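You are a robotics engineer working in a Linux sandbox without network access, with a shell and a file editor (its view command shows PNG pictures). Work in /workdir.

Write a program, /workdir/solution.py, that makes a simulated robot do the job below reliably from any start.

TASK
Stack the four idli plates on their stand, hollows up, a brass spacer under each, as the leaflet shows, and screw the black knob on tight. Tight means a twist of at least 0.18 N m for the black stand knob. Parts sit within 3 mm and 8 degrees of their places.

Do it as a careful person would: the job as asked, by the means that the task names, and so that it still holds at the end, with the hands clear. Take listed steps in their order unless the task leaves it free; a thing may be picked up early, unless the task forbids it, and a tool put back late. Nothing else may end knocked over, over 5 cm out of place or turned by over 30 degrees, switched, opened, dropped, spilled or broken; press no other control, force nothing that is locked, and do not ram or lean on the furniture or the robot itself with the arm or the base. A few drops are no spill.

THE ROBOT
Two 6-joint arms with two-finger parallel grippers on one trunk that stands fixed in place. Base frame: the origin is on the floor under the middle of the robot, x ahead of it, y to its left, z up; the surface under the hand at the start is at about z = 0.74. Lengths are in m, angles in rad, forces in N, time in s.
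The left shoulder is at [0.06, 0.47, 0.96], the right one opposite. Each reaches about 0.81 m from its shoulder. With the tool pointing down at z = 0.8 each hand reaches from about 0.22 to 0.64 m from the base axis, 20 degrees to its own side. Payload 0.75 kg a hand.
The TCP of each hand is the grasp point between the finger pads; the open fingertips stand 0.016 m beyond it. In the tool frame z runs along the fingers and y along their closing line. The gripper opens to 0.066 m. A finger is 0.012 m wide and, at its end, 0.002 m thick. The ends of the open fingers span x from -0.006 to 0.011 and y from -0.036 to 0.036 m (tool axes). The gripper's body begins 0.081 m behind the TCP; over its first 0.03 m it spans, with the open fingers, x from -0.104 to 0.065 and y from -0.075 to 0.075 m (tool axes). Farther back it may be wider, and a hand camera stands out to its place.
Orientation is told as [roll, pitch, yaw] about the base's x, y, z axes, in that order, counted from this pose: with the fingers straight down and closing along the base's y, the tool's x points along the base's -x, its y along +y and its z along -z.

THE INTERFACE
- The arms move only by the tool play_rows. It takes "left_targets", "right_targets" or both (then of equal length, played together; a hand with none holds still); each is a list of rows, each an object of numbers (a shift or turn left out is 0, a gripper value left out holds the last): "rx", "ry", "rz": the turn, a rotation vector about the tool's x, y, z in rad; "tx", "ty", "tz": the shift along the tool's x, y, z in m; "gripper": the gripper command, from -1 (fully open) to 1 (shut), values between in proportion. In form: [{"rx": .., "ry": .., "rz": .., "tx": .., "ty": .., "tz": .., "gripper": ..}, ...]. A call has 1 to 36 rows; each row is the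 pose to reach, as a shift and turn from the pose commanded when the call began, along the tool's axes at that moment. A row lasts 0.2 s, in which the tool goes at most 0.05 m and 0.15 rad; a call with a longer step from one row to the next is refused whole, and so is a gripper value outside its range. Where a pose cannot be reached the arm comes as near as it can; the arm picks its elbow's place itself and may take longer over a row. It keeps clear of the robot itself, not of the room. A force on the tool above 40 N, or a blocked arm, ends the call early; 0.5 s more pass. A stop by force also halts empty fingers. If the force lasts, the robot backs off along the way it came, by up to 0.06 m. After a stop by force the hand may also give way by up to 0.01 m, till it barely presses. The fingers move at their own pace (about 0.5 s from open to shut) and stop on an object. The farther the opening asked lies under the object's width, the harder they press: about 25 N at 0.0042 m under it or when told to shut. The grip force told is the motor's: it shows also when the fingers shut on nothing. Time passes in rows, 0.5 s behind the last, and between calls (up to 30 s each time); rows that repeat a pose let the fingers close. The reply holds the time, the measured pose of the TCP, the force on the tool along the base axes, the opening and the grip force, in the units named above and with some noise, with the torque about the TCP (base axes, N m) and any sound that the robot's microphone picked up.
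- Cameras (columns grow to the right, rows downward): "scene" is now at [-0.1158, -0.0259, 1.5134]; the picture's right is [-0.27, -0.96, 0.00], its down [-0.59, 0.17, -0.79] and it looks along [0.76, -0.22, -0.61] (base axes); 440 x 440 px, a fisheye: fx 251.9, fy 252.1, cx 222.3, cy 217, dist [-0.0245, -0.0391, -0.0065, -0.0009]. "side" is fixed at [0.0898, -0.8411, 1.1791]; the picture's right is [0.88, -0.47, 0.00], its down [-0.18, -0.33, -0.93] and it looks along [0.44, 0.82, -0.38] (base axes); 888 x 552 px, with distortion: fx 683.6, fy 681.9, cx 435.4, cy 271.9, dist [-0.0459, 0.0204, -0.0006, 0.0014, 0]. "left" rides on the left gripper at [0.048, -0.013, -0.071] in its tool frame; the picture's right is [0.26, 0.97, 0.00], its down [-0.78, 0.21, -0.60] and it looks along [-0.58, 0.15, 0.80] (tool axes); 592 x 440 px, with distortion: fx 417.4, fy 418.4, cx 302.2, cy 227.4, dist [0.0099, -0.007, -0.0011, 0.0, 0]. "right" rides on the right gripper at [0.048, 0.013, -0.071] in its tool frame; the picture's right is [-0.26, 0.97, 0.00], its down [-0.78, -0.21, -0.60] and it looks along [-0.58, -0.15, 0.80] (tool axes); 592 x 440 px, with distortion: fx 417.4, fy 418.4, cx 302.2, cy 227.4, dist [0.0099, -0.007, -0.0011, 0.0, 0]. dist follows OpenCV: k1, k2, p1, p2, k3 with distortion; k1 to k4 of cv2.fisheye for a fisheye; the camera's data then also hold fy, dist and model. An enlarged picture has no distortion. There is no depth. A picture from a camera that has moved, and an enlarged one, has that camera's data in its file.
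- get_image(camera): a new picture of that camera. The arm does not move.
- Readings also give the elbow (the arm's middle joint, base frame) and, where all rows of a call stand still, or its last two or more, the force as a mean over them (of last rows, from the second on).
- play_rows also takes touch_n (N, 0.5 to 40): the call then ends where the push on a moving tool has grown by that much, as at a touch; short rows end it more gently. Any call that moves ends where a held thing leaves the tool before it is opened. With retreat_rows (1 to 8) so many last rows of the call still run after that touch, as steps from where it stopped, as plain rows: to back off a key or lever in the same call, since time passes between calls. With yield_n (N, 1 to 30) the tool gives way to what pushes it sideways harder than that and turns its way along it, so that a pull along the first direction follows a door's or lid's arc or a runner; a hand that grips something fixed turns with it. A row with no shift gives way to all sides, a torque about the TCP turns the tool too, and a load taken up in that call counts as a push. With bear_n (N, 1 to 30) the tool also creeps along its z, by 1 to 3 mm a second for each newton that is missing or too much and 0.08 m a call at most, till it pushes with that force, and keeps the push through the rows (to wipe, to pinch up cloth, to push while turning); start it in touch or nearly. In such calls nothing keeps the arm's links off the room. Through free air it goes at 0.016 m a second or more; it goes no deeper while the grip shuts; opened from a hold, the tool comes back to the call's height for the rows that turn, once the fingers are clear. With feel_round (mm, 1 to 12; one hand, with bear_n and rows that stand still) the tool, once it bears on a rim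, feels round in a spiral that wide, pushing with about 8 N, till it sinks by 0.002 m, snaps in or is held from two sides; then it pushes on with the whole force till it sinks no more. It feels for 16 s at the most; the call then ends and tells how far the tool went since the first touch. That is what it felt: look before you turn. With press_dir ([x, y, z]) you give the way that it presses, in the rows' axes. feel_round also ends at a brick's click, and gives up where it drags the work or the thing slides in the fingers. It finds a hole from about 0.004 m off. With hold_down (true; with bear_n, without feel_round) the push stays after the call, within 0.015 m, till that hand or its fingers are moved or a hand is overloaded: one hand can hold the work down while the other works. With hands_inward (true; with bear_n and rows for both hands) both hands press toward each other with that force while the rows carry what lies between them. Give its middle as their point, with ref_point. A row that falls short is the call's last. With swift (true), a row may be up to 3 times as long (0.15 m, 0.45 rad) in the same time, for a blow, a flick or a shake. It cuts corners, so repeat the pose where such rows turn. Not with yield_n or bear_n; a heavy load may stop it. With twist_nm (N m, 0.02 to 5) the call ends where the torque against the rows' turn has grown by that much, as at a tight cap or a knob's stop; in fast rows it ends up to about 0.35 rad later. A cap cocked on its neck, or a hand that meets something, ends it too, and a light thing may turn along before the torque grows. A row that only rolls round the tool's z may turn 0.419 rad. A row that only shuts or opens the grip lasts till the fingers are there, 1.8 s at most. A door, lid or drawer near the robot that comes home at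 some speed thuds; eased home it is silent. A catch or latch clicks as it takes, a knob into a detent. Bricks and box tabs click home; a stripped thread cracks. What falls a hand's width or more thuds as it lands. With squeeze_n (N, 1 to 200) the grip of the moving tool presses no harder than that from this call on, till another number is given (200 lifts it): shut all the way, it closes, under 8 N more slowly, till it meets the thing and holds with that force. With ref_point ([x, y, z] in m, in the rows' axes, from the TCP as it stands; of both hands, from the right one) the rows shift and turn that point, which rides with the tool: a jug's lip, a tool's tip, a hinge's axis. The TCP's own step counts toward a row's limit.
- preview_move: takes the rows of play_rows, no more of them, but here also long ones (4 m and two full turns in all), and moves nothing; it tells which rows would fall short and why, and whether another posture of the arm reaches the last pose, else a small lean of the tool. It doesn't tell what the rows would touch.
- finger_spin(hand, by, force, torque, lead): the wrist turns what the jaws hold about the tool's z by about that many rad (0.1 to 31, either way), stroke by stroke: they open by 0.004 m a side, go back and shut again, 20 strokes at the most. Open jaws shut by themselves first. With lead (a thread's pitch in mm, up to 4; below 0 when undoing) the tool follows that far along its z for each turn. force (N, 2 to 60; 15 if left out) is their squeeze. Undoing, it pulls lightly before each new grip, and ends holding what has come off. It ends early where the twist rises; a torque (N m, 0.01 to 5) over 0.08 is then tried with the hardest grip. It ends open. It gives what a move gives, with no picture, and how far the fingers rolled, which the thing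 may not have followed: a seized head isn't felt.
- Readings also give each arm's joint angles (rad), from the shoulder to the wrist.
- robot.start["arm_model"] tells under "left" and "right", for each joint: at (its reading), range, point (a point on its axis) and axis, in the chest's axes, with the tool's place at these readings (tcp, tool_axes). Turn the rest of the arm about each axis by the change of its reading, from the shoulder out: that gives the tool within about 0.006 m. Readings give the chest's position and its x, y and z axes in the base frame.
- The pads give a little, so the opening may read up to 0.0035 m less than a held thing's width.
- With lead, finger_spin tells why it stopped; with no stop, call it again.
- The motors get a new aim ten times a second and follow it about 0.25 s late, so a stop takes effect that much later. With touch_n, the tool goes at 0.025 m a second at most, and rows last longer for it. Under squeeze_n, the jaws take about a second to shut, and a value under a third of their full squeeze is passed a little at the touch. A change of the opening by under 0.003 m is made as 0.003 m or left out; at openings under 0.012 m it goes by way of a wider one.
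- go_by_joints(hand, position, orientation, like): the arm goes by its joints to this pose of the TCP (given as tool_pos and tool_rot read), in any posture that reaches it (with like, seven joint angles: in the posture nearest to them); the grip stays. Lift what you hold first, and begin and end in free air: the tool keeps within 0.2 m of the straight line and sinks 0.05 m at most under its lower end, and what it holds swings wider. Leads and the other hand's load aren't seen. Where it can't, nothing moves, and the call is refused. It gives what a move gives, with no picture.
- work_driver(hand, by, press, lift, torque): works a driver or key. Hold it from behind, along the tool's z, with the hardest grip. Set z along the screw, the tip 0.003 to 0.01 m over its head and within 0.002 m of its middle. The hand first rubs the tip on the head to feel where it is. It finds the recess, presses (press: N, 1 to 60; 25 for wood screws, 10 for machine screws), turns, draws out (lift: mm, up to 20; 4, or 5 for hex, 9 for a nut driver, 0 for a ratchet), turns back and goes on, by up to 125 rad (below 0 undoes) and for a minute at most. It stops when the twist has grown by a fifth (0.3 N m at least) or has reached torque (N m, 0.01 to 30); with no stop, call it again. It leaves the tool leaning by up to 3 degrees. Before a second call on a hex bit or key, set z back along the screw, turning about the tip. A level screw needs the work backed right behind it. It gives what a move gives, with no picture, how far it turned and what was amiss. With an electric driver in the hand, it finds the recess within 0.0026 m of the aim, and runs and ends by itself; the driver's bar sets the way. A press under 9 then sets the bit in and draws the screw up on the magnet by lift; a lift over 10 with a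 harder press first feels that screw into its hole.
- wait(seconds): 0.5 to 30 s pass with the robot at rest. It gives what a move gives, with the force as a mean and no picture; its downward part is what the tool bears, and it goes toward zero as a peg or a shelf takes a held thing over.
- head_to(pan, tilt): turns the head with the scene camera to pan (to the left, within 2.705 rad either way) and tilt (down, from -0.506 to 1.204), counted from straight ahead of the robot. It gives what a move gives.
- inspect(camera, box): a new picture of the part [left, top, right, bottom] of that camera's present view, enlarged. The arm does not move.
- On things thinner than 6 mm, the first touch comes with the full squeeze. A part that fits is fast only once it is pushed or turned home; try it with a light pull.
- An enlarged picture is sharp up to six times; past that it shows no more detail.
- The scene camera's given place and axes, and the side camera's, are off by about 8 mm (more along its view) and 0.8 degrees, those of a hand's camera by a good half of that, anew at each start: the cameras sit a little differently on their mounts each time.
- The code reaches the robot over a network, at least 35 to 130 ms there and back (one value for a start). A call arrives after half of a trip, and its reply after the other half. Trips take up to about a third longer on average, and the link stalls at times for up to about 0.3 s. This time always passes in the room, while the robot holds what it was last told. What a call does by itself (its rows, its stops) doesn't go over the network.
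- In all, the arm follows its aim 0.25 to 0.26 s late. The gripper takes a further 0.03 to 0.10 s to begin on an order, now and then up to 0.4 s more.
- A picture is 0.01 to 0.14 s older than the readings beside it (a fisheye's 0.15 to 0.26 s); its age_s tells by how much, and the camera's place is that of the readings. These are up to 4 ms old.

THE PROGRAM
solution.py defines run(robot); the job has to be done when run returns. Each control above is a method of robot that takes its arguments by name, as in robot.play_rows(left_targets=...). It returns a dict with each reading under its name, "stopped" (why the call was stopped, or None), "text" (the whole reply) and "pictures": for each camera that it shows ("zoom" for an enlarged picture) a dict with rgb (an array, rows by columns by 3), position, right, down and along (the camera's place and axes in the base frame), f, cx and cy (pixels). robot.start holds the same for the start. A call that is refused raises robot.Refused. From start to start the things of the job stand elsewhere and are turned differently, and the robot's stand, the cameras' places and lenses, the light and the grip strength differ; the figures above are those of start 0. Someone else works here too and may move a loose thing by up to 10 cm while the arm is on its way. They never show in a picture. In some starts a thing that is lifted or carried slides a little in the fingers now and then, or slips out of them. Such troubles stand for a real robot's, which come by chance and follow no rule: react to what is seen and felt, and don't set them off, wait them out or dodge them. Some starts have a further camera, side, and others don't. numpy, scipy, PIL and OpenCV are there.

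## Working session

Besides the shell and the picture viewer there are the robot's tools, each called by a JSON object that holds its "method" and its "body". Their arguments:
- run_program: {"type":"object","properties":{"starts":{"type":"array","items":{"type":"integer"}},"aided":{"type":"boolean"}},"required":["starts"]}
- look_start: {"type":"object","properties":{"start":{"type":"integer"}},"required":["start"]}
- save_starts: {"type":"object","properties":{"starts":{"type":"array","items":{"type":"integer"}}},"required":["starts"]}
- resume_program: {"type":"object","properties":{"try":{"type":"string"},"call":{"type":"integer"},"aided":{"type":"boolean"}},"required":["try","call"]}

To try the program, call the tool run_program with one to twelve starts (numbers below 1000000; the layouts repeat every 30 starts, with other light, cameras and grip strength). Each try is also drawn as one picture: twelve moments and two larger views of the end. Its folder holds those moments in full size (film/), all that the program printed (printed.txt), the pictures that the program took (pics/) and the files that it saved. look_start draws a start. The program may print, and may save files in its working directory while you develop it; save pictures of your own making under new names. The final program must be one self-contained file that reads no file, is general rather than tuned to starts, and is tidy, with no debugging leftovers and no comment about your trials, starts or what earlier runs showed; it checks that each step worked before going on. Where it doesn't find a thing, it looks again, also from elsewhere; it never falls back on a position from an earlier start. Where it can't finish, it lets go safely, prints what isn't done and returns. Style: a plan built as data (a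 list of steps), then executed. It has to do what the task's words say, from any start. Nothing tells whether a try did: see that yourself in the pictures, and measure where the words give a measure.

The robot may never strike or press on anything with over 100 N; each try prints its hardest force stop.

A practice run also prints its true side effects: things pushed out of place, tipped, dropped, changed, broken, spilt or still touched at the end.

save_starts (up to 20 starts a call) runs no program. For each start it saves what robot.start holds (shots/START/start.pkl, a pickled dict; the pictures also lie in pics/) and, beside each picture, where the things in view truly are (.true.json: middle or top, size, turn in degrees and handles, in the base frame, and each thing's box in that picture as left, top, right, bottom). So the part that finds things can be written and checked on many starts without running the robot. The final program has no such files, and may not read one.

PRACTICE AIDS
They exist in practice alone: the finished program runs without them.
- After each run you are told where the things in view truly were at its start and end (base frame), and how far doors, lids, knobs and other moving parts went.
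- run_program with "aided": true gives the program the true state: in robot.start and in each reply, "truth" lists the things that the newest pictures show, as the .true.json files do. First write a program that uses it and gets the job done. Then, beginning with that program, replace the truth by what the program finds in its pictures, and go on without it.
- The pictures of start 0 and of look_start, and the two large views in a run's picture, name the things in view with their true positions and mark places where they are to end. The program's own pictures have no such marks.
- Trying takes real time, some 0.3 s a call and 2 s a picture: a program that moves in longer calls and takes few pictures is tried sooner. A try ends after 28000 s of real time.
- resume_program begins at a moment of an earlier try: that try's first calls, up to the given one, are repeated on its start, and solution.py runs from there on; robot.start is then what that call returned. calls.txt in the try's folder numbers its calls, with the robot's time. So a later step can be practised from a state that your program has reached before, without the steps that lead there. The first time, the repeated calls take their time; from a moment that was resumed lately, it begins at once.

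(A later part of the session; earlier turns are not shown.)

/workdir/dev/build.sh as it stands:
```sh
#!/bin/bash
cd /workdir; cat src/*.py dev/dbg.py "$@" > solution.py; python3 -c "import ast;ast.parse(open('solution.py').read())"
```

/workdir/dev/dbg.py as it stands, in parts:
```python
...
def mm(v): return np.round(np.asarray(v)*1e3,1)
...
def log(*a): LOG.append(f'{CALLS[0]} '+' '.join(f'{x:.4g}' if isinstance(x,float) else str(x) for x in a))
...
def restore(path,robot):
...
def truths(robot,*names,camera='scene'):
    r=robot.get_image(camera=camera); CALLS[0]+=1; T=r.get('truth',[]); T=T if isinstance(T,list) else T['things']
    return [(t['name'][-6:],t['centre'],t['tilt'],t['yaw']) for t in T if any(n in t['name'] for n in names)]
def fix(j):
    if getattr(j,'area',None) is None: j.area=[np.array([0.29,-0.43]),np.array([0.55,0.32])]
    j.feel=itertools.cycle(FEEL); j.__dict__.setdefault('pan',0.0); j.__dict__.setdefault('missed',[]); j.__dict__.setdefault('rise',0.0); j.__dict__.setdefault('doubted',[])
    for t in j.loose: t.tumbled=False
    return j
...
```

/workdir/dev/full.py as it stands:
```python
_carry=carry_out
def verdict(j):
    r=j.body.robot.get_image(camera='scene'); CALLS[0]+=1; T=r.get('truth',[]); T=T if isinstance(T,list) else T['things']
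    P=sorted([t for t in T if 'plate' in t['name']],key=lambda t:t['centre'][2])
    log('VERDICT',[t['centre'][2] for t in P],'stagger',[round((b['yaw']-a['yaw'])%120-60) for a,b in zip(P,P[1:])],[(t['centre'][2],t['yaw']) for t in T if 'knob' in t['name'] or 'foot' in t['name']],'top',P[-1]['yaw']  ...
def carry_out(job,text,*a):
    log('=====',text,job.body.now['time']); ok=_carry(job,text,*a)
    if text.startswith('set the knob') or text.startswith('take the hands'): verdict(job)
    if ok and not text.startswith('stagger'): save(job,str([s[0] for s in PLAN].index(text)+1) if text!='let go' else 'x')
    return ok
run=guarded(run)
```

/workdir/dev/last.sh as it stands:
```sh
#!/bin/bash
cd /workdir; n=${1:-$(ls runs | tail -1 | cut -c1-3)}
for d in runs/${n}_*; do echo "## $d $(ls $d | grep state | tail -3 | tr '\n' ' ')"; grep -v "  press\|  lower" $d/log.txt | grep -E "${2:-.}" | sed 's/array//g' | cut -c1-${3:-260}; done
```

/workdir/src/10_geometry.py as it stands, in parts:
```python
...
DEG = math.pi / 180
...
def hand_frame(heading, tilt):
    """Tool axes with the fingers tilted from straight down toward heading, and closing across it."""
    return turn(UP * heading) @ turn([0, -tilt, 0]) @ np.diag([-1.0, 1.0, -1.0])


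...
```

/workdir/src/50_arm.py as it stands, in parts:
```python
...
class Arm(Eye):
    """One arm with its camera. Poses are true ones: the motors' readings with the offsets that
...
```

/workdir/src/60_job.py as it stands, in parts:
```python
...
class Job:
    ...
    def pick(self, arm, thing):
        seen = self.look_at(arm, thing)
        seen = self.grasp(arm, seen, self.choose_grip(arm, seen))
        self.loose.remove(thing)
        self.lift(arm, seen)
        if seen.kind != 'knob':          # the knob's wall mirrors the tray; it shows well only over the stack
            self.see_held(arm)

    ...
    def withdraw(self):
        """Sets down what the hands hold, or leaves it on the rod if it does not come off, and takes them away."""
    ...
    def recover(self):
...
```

```bash
cd /workdir; tail -7 runs/066_start121/calls.txt; cat > dev/s10.py <<'E'
import glob
def state(robot): return [t[1:3] for t in truths(robot,'spacer','orange') if t[1][1]<0]
def nearest(j,xy): return min((t for t in j.loose if t.kind=='spacer'),key=lambda t:np.linalg.norm(t.base[:2]-xy))
_settle=Arm.settle
def settle(self,*a,**k):
    r=_settle(self,*a,**k); log('   push',self.push,mm(r)); return r
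Arm.settle=settle
@guarded
def run(robot):
    j=fix(restore(glob.glob('/workdir/runs/061_start121/state_*_4.pkl')[0],robot)); arm=j.arms[1]
    log('START',state(robot))
    for rounds in range(2):
      for attempt in range(7):
        try:
            j.recover(); t=nearest(j,(0.41,-0.186))
            if rounds and not attempt: j.missed=[(t.base,hand_frame(h*DEG,0.4)) for h in (90,)]
            j.pick(arm,t); log('PICKED at',attempt); j.withdraw(); break
        except Trouble as t: log('TROUBLE',t)
      log('END',state(robot))
E
dev/build.sh dev/s10.py
```

```text
840 913.0 s play_rows
841 913.1 s inspect
842 914.9 s play_rows
843 915.1 s inspect
844 916.4 s play_rows
845 917.3 s play_rows
846 918.5 s play_rows
```

{"method": "resume_program", "body": {"try": "066_start121", "call": 839, "aided": true}}

```text
start 121: the program ran to its end; ended at 1056 s after 163 calls; force stops 0; side effects: none; picture: runs/067_start121/film.png
truly, at the start (base frame, m): idli stand foot middle [0.356, 0.02, 0.83], turned 163.0 degrees; brass spacer middle [0.301, 0.22, 0.751], turned -84.0 degrees; idli plate middle [0.327, 0.36, 0.755], turned -84.0 degrees; brass spacer middle [0.295, -0.225, 0.751], turned -90.0 degrees; idli plate middle [0.334, -0.362, 0.755], turned -65.0 degrees; brass spacer middle [0.361, 0.226, 0.751], turned -84.0 degrees; idli plate middle [0.507, 0.306, 0.755], turned -34.0 degrees; brass spacer middle [0.332, -0.22, 0.751], turned 58.0 degrees; idli plate middle [0.508, -0.29, 0.755], turned -15.0 degrees; black stand knob middle [0.489, -0.478, 0.754], turned -61.0 degrees; green drying tray middle [0.416, 0.327, 0.746], turned -84.0 degrees; orange drying tray middle [0.42, -0.32, 0.746], turned -90.0 degrees; idli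 stand leaflet middle [0.73, -0.02, 0.873], turned -90.0 degrees
truly, at the end (base frame, m): idli stand foot middle [0.334, -0.025, 0.83], turned 164.0 degrees; brass spacer middle [0.301, 0.22, 0.751], turned -84.0 degrees; idli plate middle [0.327, 0.36, 0.755], turned -84.0 degrees; brass spacer middle [0.41, -0.184, 0.747], turned -124.0 degrees; idli plate middle [0.336, -0.385, 0.755], turned -66.0 degrees; brass spacer middle [0.361, 0.226, 0.751], turned -84.0 degrees; idli plate middle [0.507, 0.306, 0.755], turned -34.0 degrees; brass spacer middle [0.335, -0.241, 0.751], turned 57.0 degrees; idli plate middle [0.51, -0.312, 0.755], turned -15.0 degrees; black stand knob middle [0.486, -0.497, 0.754], turned -65.0 degrees; orange drying tray middle [0.422, -0.344, 0.746], turned -91.0 degrees; green drying tray middle [0.416, 0.327, 0.746], turned -84.0 degrees; yellow napkin middle [0.611, -0.61, 0.746], its own corners [[0.536, -0.608, 0.741], [0.434, -0.704, 0.742], [0.621, -0.548, 0.742], [0.805, -0.543, 0.749]], 54% lying open
```

```bash
cd /workdir; dev/last.sh 067 "TROU|START|PICKED|END|Trace|grip|push|width|STOPPED" 190 | head -50
```

```text
## runs/067_start121 
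69 START [([0.41, -0.186, 0.747], 0), ([0.331, -0.24, 0.751], 0), ([0.417, -0.343, 0.746], 0)]
91 grip 3.349 25 -40
94    push 6.8 [ 1.3 -0.   1.7]
95    push 20.6 [ -5.7  -4.3 -10. ]
95 TROUBLE the fingers do not get to the spacer
118 grip 3.349 25.01 40
122    push 1.1 [-0.1 -0.4  1.5]
125    push 8.8 [-0.1 -0.4 -0.1]
126 width 0.016
128 PICKED at 1
131    push 2.4 [-1.2 -0.3 -2.1]
136 END [([0.412, -0.186, 0.747], 0), ([0.336, -0.237, 0.751], 0), ([0.422, -0.34, 0.746], 0)]
158 grip 3.349 25.01 -40
161    push 3.3 [-0.7 -0.7 -0.9]
162    push 23.9 [-3.5 -3.2 -9.7]
162 TROUBLE the fingers do not get to the spacer
185 grip 4.156 25.02 -80
190    push 1 [-0.2 -1.1 -0.4]
192    push 14.5 [-0.5 -5.3 -5.7]
192 TROUBLE the fingers do not get to the spacer
215 grip 5.761 25 30
218    push 3.1 [ 1.1 -0.  -0.4]
220    push 3.3 [-0.2  0.5 -0. ]
221 width 0.0163
223 PICKED at 2
226    push 3.8 [ 1.1 -1.4 -1.2]
231 END [([0.41, -0.184, 0.747], 0), ([0.335, -0.241, 0.751], 0), ([0.422, -0.344, 0.746], 0)]
```

```bash
cd /workdir; dev/build.sh dev/full.py; cp -r src /tmp/src_068; du -sh runs; df -h /workdir | tail -1
```

```text
18G	runs
/dev/vda        252G   19G   63G  23% /
```

{"method": "run_program", "body": {"starts": [123,124,125,126,127,128,129,130,131,151], "aided": true}}

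```text
start 123: the program ran to its end; ended at 621 s after 561 calls; force stops 0; side effects: none; picture: runs/068_start123/film.png
truly, at the start (base frame, m): idli stand foot middle [0.425, 0.085, 0.83], turned 127.0 degrees; brass spacer middle [0.31, 0.305, 0.751], turned -89.0 degrees; idli plate middle [0.347, 0.442, 0.755], turned -89.0 degrees; brass spacer middle [0.295, -0.125, 0.751], turned -90.0 degrees; idli plate middle [0.334, -0.262, 0.755], turned -65.0 degrees; brass spacer middle [0.37, 0.306, 0.751], turned -89.0 degrees; idli plate middle [0.543, 0.433, 0.755], turned 107.0 degrees; brass spacer middle [0.344, -0.115, 0.751], turned 61.0 degrees; idli plate middle [0.508, -0.19, 0.755], turned -15.0 degrees; black stand knob middle [0.49, -0.375, 0.754], turned -170.0 degrees; orange drying tray middle [0.42, -0.22, 0.746], turned -90.0 degrees; green drying tray middle [0.433, 0.402, 0.746], turned -89.0 degrees; idli stand leaflet middle [0.73, 0.08, 0.873], turned -90.0 degrees
truly, at the end (base frame, m): idli stand foot middle [0.283, -0.016, 0.83], turned -162.0 degrees; brass spacer middle [0.283, -0.016, 0.839], turned 2.0 degrees; idli plate middle [0.283, -0.015, 0.858], turned -37.0 degrees; brass spacer middle [0.283, -0.016, 0.763], turned 23.0 degrees; idli plate middle [0.283, -0.016, 0.782], turned 83.0 degrees; brass spacer middle [0.283, -0.015, 0.877], turned -2.0 degrees; idli plate middle [0.283, -0.015, 0.896], turned 142.0 degrees; brass spacer middle [0.283, -0.016, 0.801], turned 110.0 degrees; idli plate middle [0.283, -0.016, 0.82], turned 145.0 degrees; black stand knob middle [0.283, -0.016, 0.922], turned 16.0 degrees; green drying tray middle [0.433, 0.402, 0.746], turned -89.0 degrees;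 orange drying tray middle [0.42, -0.222, 0.746], turned -89.0 degrees; yellow napkin middle [0.611, -0.509, 0.746], its own corners [[0.537, -0.508, 0.741], [0.434, -0.604, 0.742], [0.621, -0.447, 0.742], [0.805, -0.443, 0.749]], 54% lying open
The knob is tight: the wrist read 0.39 N m.
Done.

start 124: the program ran to its end; ended at 641 s after 594 calls; force stops 0; side effects: none; picture: runs/068_start124/film.png
truly, at the start (base frame, m): idli stand foot middle [0.52, -0.128, 0.83], turned 126.0 degrees; brass spacer middle [0.381, 0.08, 0.751], turned -89.0 degrees; idli plate middle [0.417, 0.218, 0.755], turned -89.0 degrees; brass spacer middle [0.392, -0.312, 0.751], turned -92.0 degrees; idli plate middle [0.426, -0.45, 0.755], turned -67.0 degrees; brass spacer middle [0.441, 0.082, 0.751], turned -89.0 degrees; idli plate middle [0.593, 0.149, 0.755], turned -39.0 degrees; brass spacer middle [0.452, -0.314, 0.751], turned -92.0 degrees; idli plate middle [0.602, -0.384, 0.755], turned -17.0 degrees; black stand knob middle [0.565, -0.511, 0.758], turned -92.0 degrees; orange drying tray middle [0.513, -0.411, 0.746], turned -92.0 degrees; green drying tray middle [0.504, 0.178, 0.746], turned -89.0 degrees
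truly, at the end (base frame, m): idli stand foot middle [0.382, -0.042, 0.83], turned 172.0 degrees; brass spacer middle [0.381, -0.042, 0.839], turned -23.0 degrees; idli plate middle [0.382, -0.042, 0.858], turned -45.0 degrees; brass spacer middle [0.382, -0.042, 0.763], turned 30.0 degrees; idli plate middle [0.382, -0.042, 0.782], turned 75.0 degrees; brass spacer middle [0.382, -0.042, 0.877], turned -36.0 degrees; idli plate middle [0.382, -0.042, 0.896], turned 15.0 degrees; brass spacer middle [0.382, -0.042, 0.801], turned 26.0 degrees; idli plate middle [0.382, -0.042, 0.82], turned 15.0 degrees; black stand knob middle [0.382, -0.042, 0.922], turned 60.0 degrees; orange drying tray middle [0.513, -0.411, 0.746], turned -92.0 degrees; green drying tray middle [0.504, 0.178, 0.746], turned -89.0 degrees
The knob is tight: the wrist read 0.39 N m.
Done.

start 125: the program ran to its end; ended at 607 s after 564 calls; force stops 0; side effects: none; picture: runs/068_start125/film.png
truly, at the start (base frame, m): idli stand foot middle [0.498, -0.015, 0.83], turned 161.0 degrees; brass spacer middle [0.295, 0.178, 0.751], turned -88.0 degrees; idli plate middle [0.328, 0.317, 0.755], turned -88.0 degrees; brass spacer middle [0.285, -0.228, 0.751], turned -91.0 degrees; idli plate middle [0.322, -0.365, 0.755], turned -66.0 degrees; brass spacer middle [0.355, 0.181, 0.751], turned -88.0 degrees; idli plate middle [0.576, 0.31, 0.756], turned 20.0 degrees; brass spacer middle [0.345, -0.229, 0.751], turned -91.0 degrees; idli plate middle [0.497, -0.296, 0.755], turned -16.0 degrees; black stand knob middle [0.463, -0.423, 0.758], turned -91.0 degrees; green drying tray middle [0.416, 0.278, 0.746], turned -88.0 degrees; orange drying tray middle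 [0.409, -0.324, 0.746], turned -91.0 degrees
truly, at the end (base frame, m): idli stand foot middle [0.364, -0.048, 0.83], turned 44.0 degrees; brass spacer middle [0.365, -0.048, 0.839], turned -162.0 degrees; idli plate middle [0.364, -0.049, 0.858], turned 18.0 degrees; brass spacer middle [0.364, -0.048, 0.763], turned -152.0 degrees; idli plate middle [0.364, -0.048, 0.782], turned -102.0 degrees; brass spacer middle [0.364, -0.049, 0.877], turned 180.0 degrees; idli plate middle [0.364, -0.049, 0.896], turned -163.0 degrees; brass spacer middle [0.364, -0.048, 0.801], turned -156.0 degrees; idli plate middle [0.364, -0.049, 0.82], turned -162.0 degrees; black stand knob middle [0.364, -0.048, 0.922], turned -98.0 degrees; orange drying tray middle [0.409, -0.324, 0.746], turned -91.0 degrees; green drying tray middle [0.415, 0.278, 0.746], turned -87.0 degrees; yellow napkin middle [0.611, -0.609, 0.746], its own corners [[0.537, -0.608, 0.741], [0.434, -0.704, 0.742], [0.621, -0.547, 0.742], [0.805, -0.543, 0.749]], 54% lying open
The knob is tight: the wrist read 0.41 N m.
Done.

start 126: the program ran to its end; ended at 762 s after 1047 calls; force stops 0; side effects: none; picture: runs/068_start126/film.png
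truly, at the start (base frame, m): idli stand foot middle [0.519, 0.027, 0.83], turned 1.0 degrees; brass spacer middle [0.43, 0.244, 0.751], turned -89.0 degrees; idli plate middle [0.467, 0.382, 0.755], turned -89.0 degrees; brass spacer middle [0.445, -0.175, 0.751], turned -14.0 degrees; idli plate middle [0.476, -0.313, 0.755], turned -60.0 degrees; brass spacer middle [0.49, 0.245, 0.751], turned -89.0 degrees; idli plate middle [0.642, 0.313, 0.755], turned -39.0 degrees; brass spacer middle [0.494, -0.166, 0.751], turned 77.0 degrees; idli plate middle [0.644, -0.227, 0.755], turned -10.0 degrees; black stand knob middle [0.621, -0.357, 0.758], turned -85.0 degrees; orange drying tray middle [0.559, -0.264, 0.746], turned -85.0 degrees; green drying tray middle [0.553, 0.341, 0.746], turned -89.0 degrees
truly, at the end (base frame, m): idli stand foot middle [0.426, -0.058, 0.83], turned 2.0 degrees; brass spacer middle [0.426, -0.059, 0.839], turned -167.0 degrees; idli plate middle [0.427, -0.058, 0.858], turned 176.0 degrees; brass spacer middle [0.426, -0.058, 0.763], turned 25.0 degrees; idli plate middle [0.426, -0.058, 0.782], turned -64.0 degrees; brass spacer middle [0.427, -0.058, 0.877], turned -85.0 degrees; idli plate middle [0.468, 0.029, 0.818], turned -49.0 degrees; brass spacer middle [0.427, -0.058, 0.801], turned 71.0 degrees; idli plate middle [0.426, -0.059, 0.82], turned -4.0 degrees; black stand knob middle [0.621, -0.358, 0.758], turned -85.0 degrees; green drying tray middle [0.553, 0.343, 0.746], turned -89.0 degrees; orange drying tray middle [0.559, -0.264, 0.746], turned -85.0 degrees
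Trouble in the step "put spacer 1 on the rod": the stand has been moved
Trouble in the step "put plate 4 on the rod": stopped in row 14 (left hand): the held thing left the tool; the commanded pose is now the measured one
Trouble in the step "put plate 4 on the rod": stopped in row 14 (left hand): the held thing left the tool; the commanded pose is now the measured one
Trouble in the step "put plate 4 on the rod": no loose plate is to be seen
Trouble in the step "put plate 4 on the rod": no loose plate is to be seen
Trouble in the step "put plate 4 on the rod": no loose plate is to be seen
Trouble in the step "put plate 4 on the rod": no loose plate is to be seen
Trouble in the step "put plate 4 on the rod": no loose plate is to be seen
Not done: put plate 4 on the rod; stagger plate 4; set the knob on the rod; screw the knob tight; take the hands clear

start 127: the program ran to its end; ended at 675 s after 618 calls; force stops 0; side effects: none; picture: runs/068_start127/film.png
truly, at the start (base frame, m): idli stand foot middle [0.569, -0.094, 0.83], turned 173.0 degrees; brass spacer middle [0.325, 0.152, 0.751], turned -90.0 degrees; idli plate middle [0.365, 0.289, 0.755], turned -90.0 degrees; brass spacer middle [0.34, -0.265, 0.751], turned -89.0 degrees; idli plate middle [0.381, -0.402, 0.755], turned -64.0 degrees; brass spacer middle [0.385, 0.152, 0.751], turned -90.0 degrees; idli plate middle [0.538, 0.216, 0.755], turned -40.0 degrees; brass spacer middle [0.4, -0.265, 0.751], turned -89.0 degrees; idli plate middle [0.554, -0.327, 0.755], turned -14.0 degrees; black stand knob middle [0.523, -0.456, 0.758], turned -89.0 degrees; green drying tray middle [0.45, 0.246, 0.746], turned -90.0 degrees
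truly, at the end (base frame, m): idli stand foot middle [0.37, -0.045, 0.83], turned -79.0 degrees; brass spacer middle [0.37, -0.045, 0.839], turned -29.0 degrees; idli plate middle [0.37, -0.045, 0.858], turned 16.0 degrees; brass spacer middle [0.37, -0.045, 0.763], turned 91.0 degrees; idli plate middle [0.37, -0.045, 0.782], turned 137.0 degrees; brass spacer middle [0.37, -0.044, 0.877], turned 43.0 degrees; idli plate middle [0.37, -0.045, 0.896], turned 77.0 degrees; brass spacer middle [0.369, -0.045, 0.801], turned 86.0 degrees; idli plate middle [0.369, -0.044, 0.82], turned 77.0 degrees; black stand knob middle [0.37, -0.045, 0.922], turned 132.0 degrees; orange drying tray middle [0.467, -0.358, 0.746], turned -89.0 degrees; green drying tray middle [0.45, 0.246, 0.746], turned -90.0 degrees
Trouble in the step "put spacer 3 on the rod": the spacer is not before the fingers
The knob is tight: the wrist read 0.40 N m.
Done.

start 128: the program ran to its end; ended at 669 s after 599 calls; force stops 0; side effects: none; picture: runs/068_start128/film.png
truly, at the start (base frame, m): idli stand foot middle [0.465, -0.01, 0.83], turned 145.0 degrees; brass spacer middle [0.288, 0.204, 0.751], turned -93.0 degrees; idli plate middle [0.334, 0.339, 0.755], turned -93.0 degrees; brass spacer middle [0.295, -0.225, 0.751], turned -90.0 degrees; idli plate middle [0.334, -0.362, 0.755], turned -65.0 degrees; brass spacer middle [0.348, 0.201, 0.751], turned -93.0 degrees; idli plate middle [0.525, 0.235, 0.756], turned 4.0 degrees; brass spacer middle [0.355, -0.225, 0.751], turned -90.0 degrees; idli plate middle [0.508, -0.29, 0.755], turned -15.0 degrees; black stand knob middle [0.475, -0.418, 0.758], turned -90.0 degrees; orange drying tray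 middle [0.42, -0.32, 0.746], turned -90.0 degrees; green drying tray middle [0.418, 0.292, 0.746], turned -93.0 degrees; idli stand leaflet middle [0.729, 0.042, 0.873], turned -89.0 degrees
truly, at the end (base frame, m): idli stand foot middle [0.37, -0.062, 0.83], turned -154.0 degrees; brass spacer middle [0.371, -0.062, 0.839], turned 7.0 degrees; idli plate middle [0.371, -0.061, 0.858], turned -165.0 degrees; brass spacer middle [0.37, -0.061, 0.763], turned 26.0 degrees; idli plate middle [0.371, -0.062, 0.782], turned 76.0 degrees; brass spacer middle [0.371, -0.062, 0.877], turned -91.0 degrees; idli plate middle [0.371, -0.062, 0.896], turned 15.0 degrees; brass spacer middle [0.371, -0.061, 0.801], turned 22.0 degrees; idli plate middle [0.37, -0.061, 0.82], turned 16.0 degrees; black stand knob middle [0.37, -0.062, 0.922], turned 79.0 degrees; orange drying tray middle [0.42, -0.32, 0.746], turned -90.0 degrees; green drying tray middle [0.418, 0.292, 0.746], turned -93.0 degrees; yellow napkin middle [0.611, -0.609, 0.746], its own corners [[0.537, -0.608, 0.741], [0.434, -0.704, 0.742], [0.621, -0.547, 0.742], [0.805, -0.543, 0.749]], 54% lying open
The knob is tight: the wrist read 0.38 N m.
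Done.

start 129: the program ran to its end; ended at 639 s after 569 calls; force stops 0; side effects: none; picture: runs/068_start129/film.png
truly, at the start (base frame, m): idli stand foot middle [0.401, 0.101, 0.83], turned 48.0 degrees; brass spacer middle [0.292, 0.284, 0.751], turned -92.0 degrees; idli plate middle [0.335, 0.42, 0.755], turned -92.0 degrees; brass spacer middle [0.295, -0.175, 0.751], turned -90.0 degrees; idli plate middle [0.334, -0.312, 0.755], turned -65.0 degrees; brass spacer middle [0.352, 0.283, 0.751], turned -92.0 degrees; idli plate middle [0.523, 0.393, 0.755], turned 99.0 degrees; brass spacer middle [0.355, -0.175, 0.751], turned -90.0 degrees; idli plate middle [0.508, -0.24, 0.755], turned -15.0 degrees; black stand knob middle [0.475, -0.368, 0.758], turned -90.0 degrees; green drying tray middle [0.42, 0.375, 0.746], turned -92.0 degrees; orange drying tray middle [0.42, -0.27, 0.746], turned -90.0 degrees; idli stand leaflet middle [0.733, 0.045, 0.873], turned -90.0 degrees
truly, at the end (base frame, m): idli stand foot middle [0.315, -0.019, 0.83], turned 14.0 degrees; brass spacer middle [0.315, -0.02, 0.839], turned -93.0 degrees; idli plate middle [0.315, -0.02, 0.858], turned -139.0 degrees; brass spacer middle [0.315, -0.019, 0.763], turned -94.0 degrees; idli plate middle [0.315, -0.019, 0.782], turned -20.0 degrees; brass spacer middle [0.315, -0.02, 0.877], turned -126.0 degrees; idli plate middle [0.315, -0.02, 0.896], turned 40.0 degrees; brass spacer middle [0.315, -0.02, 0.801], turned -71.0 degrees; idli plate middle [0.315, -0.019, 0.82], turned 40.0 degrees; black stand knob middle [0.315, -0.019, 0.922], turned -11.0 degrees; green drying tray middle [0.42, 0.375, 0.746], turned -92.0 degrees; orange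 drying tray middle [0.42, -0.27, 0.746], turned -90.0 degrees; yellow napkin middle [0.611, -0.56, 0.746], its own corners [[0.536, -0.558, 0.741], [0.434, -0.654, 0.742], [0.621, -0.498, 0.742], [0.805, -0.493, 0.749]], 54% lying open
Trouble in the step "put spacer 3 on the rod": the spacer is not before the fingers
The knob is tight: the wrist read 0.40 N m.
Done.

start 130: the program ran to its end; ended at 645 s after 598 calls; force stops 0; side effects: none; picture: runs/068_start130/film.png
truly, at the start (base frame, m): idli stand foot middle [0.475, -0.063, 0.83], turned 115.0 degrees; brass spacer middle [0.307, 0.161, 0.751], turned -91.0 degrees; idli plate middle [0.349, 0.298, 0.755], turned -91.0 degrees; brass spacer middle [0.292, -0.234, 0.751], turned -88.0 degrees; idli plate middle [0.337, -0.37, 0.755], turned -63.0 degrees; brass spacer middle [0.367, 0.16, 0.751], turned -91.0 degrees; idli plate middle [0.534, 0.316, 0.755], turned -100.0 degrees; brass spacer middle [0.352, -0.232, 0.751], turned -88.0 degrees; idli plate middle [0.508, -0.29, 0.755], turned -13.0 degrees; black stand knob middle [0.48, -0.419, 0.758], turned -88.0 degrees; orange drying tray middle [0.421, -0.324, 0.746], turned -88.0 degrees; green drying tray middle [0.434, 0.254, 0.746], turned -91.0 degrees; idli stand leaflet middle [0.732, -0.026, 0.873], turned -89.0 degrees
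truly, at the end (base frame, m): idli stand foot middle [0.355, -0.047, 0.83], turned 34.0 degrees; brass spacer middle [0.355, -0.046, 0.839], turned -130.0 degrees; idli plate middle [0.355, -0.047, 0.858], turned 47.0 degrees; brass spacer middle [0.355, -0.047, 0.763], turned -123.0 degrees; idli plate middle [0.355, -0.047, 0.782], turned -72.0 degrees; brass spacer middle [0.355, -0.047, 0.877], turned -148.0 degrees; idli plate middle [0.355, -0.047, 0.896], turned 105.0 degrees; brass spacer middle [0.355, -0.047, 0.801], turned -118.0 degrees; idli plate middle [0.355, -0.046, 0.82], turned -12.0 degrees; black stand knob middle [0.355, -0.047, 0.922], turned -62.0 degrees; orange drying tray middle [0.421, -0.324, 0.746], turned -88.0 degrees; green drying tray middle [0.434, 0.254, 0.746], turned -91.0 degrees; yellow napkin middle [0.611, -0.61, 0.746], its own corners [[0.536, -0.608, 0.741], [0.434, -0.704, 0.742], [0.621, -0.548, 0.742], [0.805, -0.543, 0.749]], 54% lying open
The knob is tight: the wrist read 0.37 N m.
Done.

start 131: the program ran to its end; ended at 623 s after 538 calls; force stops 0; side effects: none; picture: runs/068_start131/film.png
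truly, at the start (base frame, m): idli stand foot middle [0.521, 0.006, 0.83], turned -111.0 degrees; brass spacer middle [0.33, 0.235, 0.751], turned -89.0 degrees; idli plate middle [0.367, 0.372, 0.755], turned -89.0 degrees; brass spacer middle [0.352, -0.184, 0.751], turned -94.0 degrees; idli plate middle [0.381, -0.323, 0.755], turned -69.0 degrees; brass spacer middle [0.39, 0.235, 0.751], turned -89.0 degrees; idli plate middle [0.542, 0.303, 0.755], turned -39.0 degrees; brass spacer middle [0.412, -0.188, 0.751], turned -94.0 degrees; idli plate middle [0.56, -0.264, 0.755], turned -19.0 degrees; black stand knob middle [0.517, -0.39, 0.758], turned -94.0 degrees; orange drying tray middle [0.47, -0.288, 0.746], turned -94.0 degrees; green drying tray middle [0.454, 0.331, 0.746], turned -89.0 degrees
truly, at the end (base frame, m): idli stand foot middle [0.342, -0.037, 0.83], turned 144.0 degrees; brass spacer middle [0.342, -0.037, 0.839], turned -163.0 degrees; idli plate middle [0.342, -0.037, 0.858], turned 27.0 degrees; brass spacer middle [0.342, -0.037, 0.763], turned -148.0 degrees; idli plate middle [0.343, -0.037, 0.782], turned -94.0 degrees; brass spacer middle [0.342, -0.037, 0.877], turned -180.0 degrees; idli plate middle [0.342, -0.037, 0.896], turned -155.0 degrees; brass spacer middle [0.343, -0.037, 0.801], turned -143.0 degrees; idli plate middle [0.342, -0.037, 0.82], turned -34.0 degrees; black stand knob middle [0.342, -0.037, 0.922], turned -90.0 degrees; green drying tray middle [0.454, 0.331, 0.746], turned -89.0 degrees; orange drying tray middle [0.47, -0.288, 0.746], turned -94.0 degrees; yellow napkin middle [0.661, -0.559, 0.746], its own corners [[0.587, -0.558, 0.741], [0.484, -0.654, 0.742], [0.671, -0.497, 0.742], [0.855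, -0.493, 0.749]], 54% lying open
The knob is tight: the wrist read 0.39 N m.
Done.

start 151: the program ran to its end; ended at 593 s after 541 calls; force stops 0; side effects: none; picture: runs/068_start151/film.png
truly, at the start (base frame, m): idli stand foot middle [0.356, 0.02, 0.83], turned 163.0 degrees; brass spacer middle [0.301, 0.22, 0.751], turned -84.0 degrees; idli plate middle [0.327, 0.36, 0.755], turned -84.0 degrees; brass spacer middle [0.295, -0.225, 0.751], turned -90.0 degrees; idli plate middle [0.334, -0.362, 0.755], turned -65.0 degrees; brass spacer middle [0.361, 0.226, 0.751], turned -84.0 degrees; idli plate middle [0.507, 0.306, 0.755], turned -34.0 degrees; brass spacer middle [0.332, -0.22, 0.751], turned 58.0 degrees; idli plate middle [0.508, -0.29, 0.755], turned -15.0 degrees; black stand knob middle [0.489, -0.478, 0.754], turned -61.0 degrees; green drying tray middle [0.416, 0.327, 0.746], turned -84.0 degrees; orange drying tray middle [0.42, -0.32, 0.746], turned -90.0 degrees; idli stand leaflet middle [0.73, -0.02, 0.873], turned -90.0 degrees
truly, at the end (base frame, m): idli stand foot middle [0.329, -0.025, 0.83], turned 35.0 degrees; brass spacer middle [0.329, -0.025, 0.839], turned -177.0 degrees; idli plate middle [0.329, -0.025, 0.858], turned 13.0 degrees; brass spacer middle [0.329, -0.025, 0.763], turned -141.0 degrees; idli plate middle [0.329, -0.025, 0.782], turned -106.0 degrees; brass spacer middle [0.329, -0.025, 0.877], turned 176.0 degrees; idli plate middle [0.329, -0.025, 0.896], turned -166.0 degrees; brass spacer middle [0.329, -0.025, 0.801], turned -3.0 degrees; idli plate middle [0.329, -0.024, 0.82], turned -165.0 degrees; black stand knob middle [0.329, -0.025, 0.922], turned -60.0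 degrees; green drying tray middle [0.416, 0.327, 0.746], turned -84.0 degrees; orange drying tray middle [0.42, -0.32, 0.746], turned -90.0 degrees; yellow napkin middle [0.611, -0.61, 0.746], its own corners [[0.536, -0.608, 0.741], [0.434, -0.704, 0.742], [0.621, -0.548, 0.742], [0.805, -0.543, 0.749]], 54% lying open
The knob is tight: the wrist read 0.38 N m.
Done.
```

```bash
cd /workdir; ls runs | tail -15; ls runs/068_start126; wc -l src/*.py; tail -60 runs/068_start126/log.txt | cut -c1-220
```

```text
063_start121
064_start121
065_start121
066_start121
067_start121
068_start123
068_start124
068_start125
068_start126
068_start127
068_start128
068_start129
068_start130
068_start131
068_start151
calls.txt
film
film.png
log.txt
pics
printed.txt
rec.pkl
solution.py
state_0017_1.pkl
state_0035_2.pkl
state_0052_3.pkl
state_0072_4.pkl
state_0152_5.pkl
state_0192_6.pkl
state_0228_8.pkl
state_0269_9.pkl
state_0311_11.pkl
state_0356_12.pkl
state_0404_14.pkl
state_1047_x.pkl
    90 src/10_geometry.py
   222 src/20_camera.py
   308 src/30_things.py
   120 src/40_survey.py
   339 src/50_arm.py
    51 src/55_head.py
   862 src/60_job.py
  1992 total
529 top plate [0.1 1.5 1. ] [ 0.14 -0.26] -0.14 12
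530 top spacer [1.6 1.4 0.5] 0.8152
530 stagger -0.14
534 strays plate [(array([ 654.1, -323.3,  755.5]), 0.18), (array([421.6, 129.6, 755.5]), 0.12), (array([257.7, 507.8, 755.5]), 0.17), (array([411.3, 398.4, 755.5]), 0.1)]
547 strays plate [(array([ 457. , -150.1,  755.5]), 0.22), (array([ 462. , -214. ,  755.5]), 0.17), (array([310.1, 188.2, 755.5]), 0.12), (array([427.7, 346.3, 755.5]), 0.06)]
561 strays plate [(array([432.8, 593.3, 755.5]), 0.17), (array([263.9, 265.8, 755.5]), 0.11), (array([666.7, -11.1, 755.5]), 0.06), (array([529.1, 604.1, 755.5]), 0.15), (array([424.6, 266.3, 755.5]), 0.12), (array([294.
575 strays plate [(array([ 716.8, -168.2,  755.5]), 0.16), (array([645.4, 277.6, 755.5]), 0.11), (array([435.1, 130. , 755.5]), 0.12), (array([464.2, 288.4, 755.5]), 0.08), (array([637.9, 428.7, 755.5]), 0.11), (array([5
587 strays plate [(array([427.7, 265.1, 755.5]), 0.11), (array([ 424.9, -331.8,  755.5]), 0.08), (array([ 309.9, -193.7,  755.5]), 0.14)]
601 strays plate [(array([ 418.3, -582.8,  755.5]), 0.14), (array([ 273.2, -268.1,  755.5]), 0.11), (array([677.7,   2.8, 755.5]), 0.05), (array([ 329.1, -578.3,  755.5]), 0.14), (array([ 669.9, -323.7,  755.5]), 0.11), 
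615 strays plate [(array([ 554.4, -415.5,  755.5]), 0.06), (array([ 505.3, -328. ,  755.5]), 0.07), (array([708.3, 108.8, 755.5]), 0.12), (array([ 628.4, -421.5,  755.5]), 0.12), (array([ 667.2, -258.8,  755.5]), 0.09), 
615 TROUBLE put plate 4 on the rod no loose plate is to be seen 
631 survey [429.6 -57.6 740. ] [('knob', array([ 624.5, -359.4]), 1.0)]
633 top plate [0.8 0.2 0.7] [ 0.18 -0.25] -0.15 12
634 top spacer [ 0.6  0.  -0.8] 0.7826
634 stagger -0.14
638 strays plate [(array([422.1, 129.9, 755.5]), 0.12), (array([ 677.8, -332.1,  755.5]), 0.21), (array([258.2, 509.3, 755.5]), 0.16), (array([455.1, -14. , 755.5]), 0.2)]
652 strays plate [(array([ 456. , -151.6,  755.5]), 0.23), (array([ 466.3, -211.5,  755.5]), 0.17), (array([422.4, -41.4, 755.5]), 0.24), (array([439. , 344.6, 755.5]), 0.06), (array([308.6, 188. , 755.5]), 0.1)]
666 strays plate [(array([427.1, 593.8, 755.5]), 0.15), (array([264.7, 265.8, 755.5]), 0.12), (array([423.3, 269.8, 755.5]), 0.12), (array([668.2, -12.1, 755.5]), 0.08), (array([532.6, 605.4, 755.5]), 0.14), (array([275.
680 strays plate [(array([ 707.6, -136.9,  755.5]), 0.16), (array([648.9, 276.4, 755.5]), 0.11), (array([454.2, 262.8, 755.5]), 0.06), (array([453.4, 143.5, 755.5]), 0.13), (array([549.1, 411.2, 755.5]), 0.05), (array([5
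695 strays plate [(array([422.2, 262.6, 755.5]), 0.12), (array([680.8, -52.1, 755.5]), 0.14), (array([521.2, 124.1, 755.5]), 0.21), (array([432.2, -49.4, 755.5]), 0.27), (array([ 424.4, -330.1,  755.5]), 0.08), (array([ 
709 strays plate [(array([ 418.6, -583.3,  755.5]), 0.14), (array([ 264.2, -291.3,  755.5]), 0.12), (array([663.2, -13.9, 755.5]), 0.06), (array([ 328.1, -578.3,  755.5]), 0.14), (array([ 661.6, -322.2,  755.5]), 0.11), 
723 strays plate [(array([ 557.7, -446.2,  755.5]), 0.07), (array([710.5, 108.8, 755.5]), 0.12), (array([ 505.3, -328.5,  755.5]), 0.08), (array([ 671.4, -263.3,  755.5]), 0.09), (array([ 628.9, -423.7,  755.5]), 0.13), 
723 TROUBLE put plate 4 on the rod no loose plate is to be seen 
739 survey [429.6 -57.6 740. ] [('knob', array([ 624.5, -359.4]), 1.0)]
741 top plate [1.2 0.1 0.8] [ 0.12 -0.25] -0.16 12
742 top spacer [ 0.5  0.2 -0.7] 0.7826
742 stagger -0.14
746 strays plate [(array([420.1, 129.6, 755.5]), 0.12), (array([ 674.3, -328.8,  755.5]), 0.23), (array([257.7, 508. , 755.5]), 0.16), (array([454.9, -13.8, 755.5]), 0.2)]
760 strays plate [(array([ 453.5, -149.4,  755.5]), 0.22), (array([ 468.8, -207. ,  755.5]), 0.22), (array([429.2, 345.1, 755.5]), 0.06), (array([423.9, -35.9, 755.5]), 0.23), (array([312.6, 192.5, 755.5]), 0.11)]
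774 strays plate [(array([432.8, 593.1, 755.5]), 0.18), (array([264.7, 261.1, 755.5]), 0.11), (array([539.1, 602.9, 755.5]), 0.13), (array([684.2, -29.1, 755.5]), 0.07), (array([425.6, 266.1, 755.5]), 0.13), (array([279.
788 strays plate [(array([655.9, 279.6, 755.5]), 0.11), (array([ 716.6, -148.2,  755.5]), 0.16), (array([466.7, 288.1, 755.5]), 0.07), (array([407.1, 148.6, 755.5]), 0.08), (array([550.6, 410.5, 755.5]), 0.05), (array([7
802 strays plate [(array([422.7, 262.9, 755.5]), 0.12), (array([688.1, -49.6, 755.5]), 0.13), (array([526.2, 131.5, 755.5]), 0.22), (array([ 425.2, -331.1,  755.5]), 0.08), (array([ 308.1, -191.2,  755.5]), 0.15)]
816 strays plate [(array([ 420.1, -586.3,  755.5]), 0.14), (array([ 265. , -290.6,  755.5]), 0.12), (array([671.2,  -7.7, 755.5]), 0.05), (array([ 330.9, -579.3,  755.5]), 0.15), (array([ 669.4, -321.4,  755.5]), 0.11), 
830 strays plate [(array([707. , 110.8, 755.5]), 0.13), (array([ 537.4, -415. ,  755.5]), 0.07), (array([ 489.8, -336. ,  755.5]), 0.07), (array([ 627.1, -422.2,  755.5]), 0.13), (array([ 668.2, -261.6,  755.5]), 0.09), 
830 TROUBLE put plate 4 on the rod no loose plate is to be seen 
846 survey [429.6 -57.6 740. ] [('knob', array([ 624.6, -359.4]), 1.0)]
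848 top plate [ 1.1 -0.1  0.8] [ 0.17 -0.23] -0.21 12
849 top spacer [ 1.4 -0.8 -1. ] 0.8261
849 stagger -0.14
854 strays plate [(array([424.6, -58.8, 755.5]), 0.26), (array([421.6, 130.1, 755.5]), 0.11), (array([ 678.6, -327.8,  755.5]), 0.2), (array([257.9, 508.3, 755.5]), 0.16), (array([455.1, -14. , 755.5]), 0.2)]
868 strays plate [(array([ 456.5, -151.4,  755.5]), 0.23), (array([ 462.5, -211.8,  755.5]), 0.19), (array([430.2, 346.3, 755.5]), 0.06), (array([420.4, -37.4, 755.5]), 0.23), (array([308.4, 187.7, 755.5]), 0.11)]
882 strays plate [(array([436.3, 593.1, 755.5]), 0.16), (array([263.7, 264.3, 755.5]), 0.11), (array([533.3, 604.4, 755.5]), 0.14), (array([423.8, 266.1, 755.5]), 0.12), (array([665.9, -17.4, 755.5]), 0.06), (array([296.
896 strays plate [(array([ 712.6, -142.2,  755.5]), 0.16), (array([650.9, 273.4, 755.5]), 0.11), (array([433.1, 134.3, 755.5]), 0.12), (array([459.7, 285.6, 755.5]), 0.08), (array([549.9, 139. , 755.5]), 0.08), (array([5
911 strays plate [(array([420.2, 263.1, 755.5]), 0.12), (array([685.3, -50.1, 755.5]), 0.13), (array([436.9, -53.4, 755.5]), 0.27), (array([524.2, 130.1, 755.5]), 0.22), (array([ 424.7, -339.1,  755.5]), 0.08), (array([4
925 strays plate [(array([ 420.6, -583.1,  755.5]), 0.14), (array([ 266.2, -290.3,  755.5]), 0.12), (array([676.9,  -2.2, 755.5]), 0.06), (array([ 328.6, -577.3,  755.5]), 0.15), (array([ 666.4, -323.7,  755.5]), 0.11), 
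939 strays plate [(array([707. , 107.8, 755.5]), 0.13), (array([ 527.9, -417.7,  755.5]), 0.06), (array([ 645.1, -422.5,  755.5]), 0.14), (array([ 479.8, -340.2,  755.5]), 0.07), (array([ 668.4, -264.3,  755.5]), 0.1), (
939 TROUBLE put plate 4 on the rod no loose plate is to be seen 
955 survey [429.6 -57.6 740. ] [('knob', array([ 624.5, -359.4]), 1.0)]
957 top plate [ 0.6 -0.   0.7] [ 0.18 -0.25] -0.08 12
958 top spacer [ 0.6  0.  -0.8] 0.7717
958 stagger -0.14
962 strays plate [(array([421.8, 129.9, 755.5]), 0.12), (array([ 676.3, -331.3,  755.5]), 0.21), (array([276.9, 505.8, 755.5]), 0.16), (array([456.6, -13.8, 755.5]), 0.19)]
976 strays plate [(array([ 455.3, -151.6,  755.5]), 0.22), (array([ 470.3, -210. ,  755.5]), 0.21), (array([444.5, 345.8, 755.5]), 0.06), (array([424.7, -34.1, 755.5]), 0.26), (array([635.7, 260.9, 755.5]), 0.14)]
990 strays plate [(array([429.6, 591.6, 755.5]), 0.17), (array([262.9, 264.6, 755.5]), 0.12), (array([527.1, 600.9, 755.5]), 0.13), (array([661.2, -11.9, 755.5]), 0.07), (array([295.3, 363.8, 755.5]), 0.12), (array([424.
1004 strays plate [(array([648.9, 276.1, 755.5]), 0.11), (array([ 706.8, -135.7,  755.5]), 0.16), (array([456.2, 258.8, 755.5]), 0.06), (array([452.9, 141.8, 755.5]), 0.13), (array([540.1, 412.2, 755.5]), 0.05), (array([
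1018 strays plate [(array([421.9, 261.4, 755.5]), 0.12), (array([434.4, -51.2, 755.5]), 0.27), (array([681.1, -55.9, 755.5]), 0.13), (array([525.2, 125.8, 755.5]), 0.2), (array([ 423.2, -338.4,  755.5]), 0.08)]
1032 strays plate [(array([ 419.3, -580.8,  755.5]), 0.14), (array([ 272.4, -267.1,  755.5]), 0.1), (array([665.2,  -7.2, 755.5]), 0.05), (array([ 328.4, -576.3,  755.5]), 0.14), (array([ 666.1, -322.7,  755.5]), 0.11), 
1046 strays plate [(array([ 527.6, -415.5,  755.5]), 0.06), (array([710.5, 109.3, 755.5]), 0.13), (array([ 504.5, -329. ,  755.5]), 0.07), (array([ 627.6, -424.7,  755.5]), 0.12), (array([ 670.2, -264.6,  755.5]), 0.1), 
1046 TROUBLE put plate 4 on the rod no loose plate is to be seen 
1046 ===== let go 755.4
```

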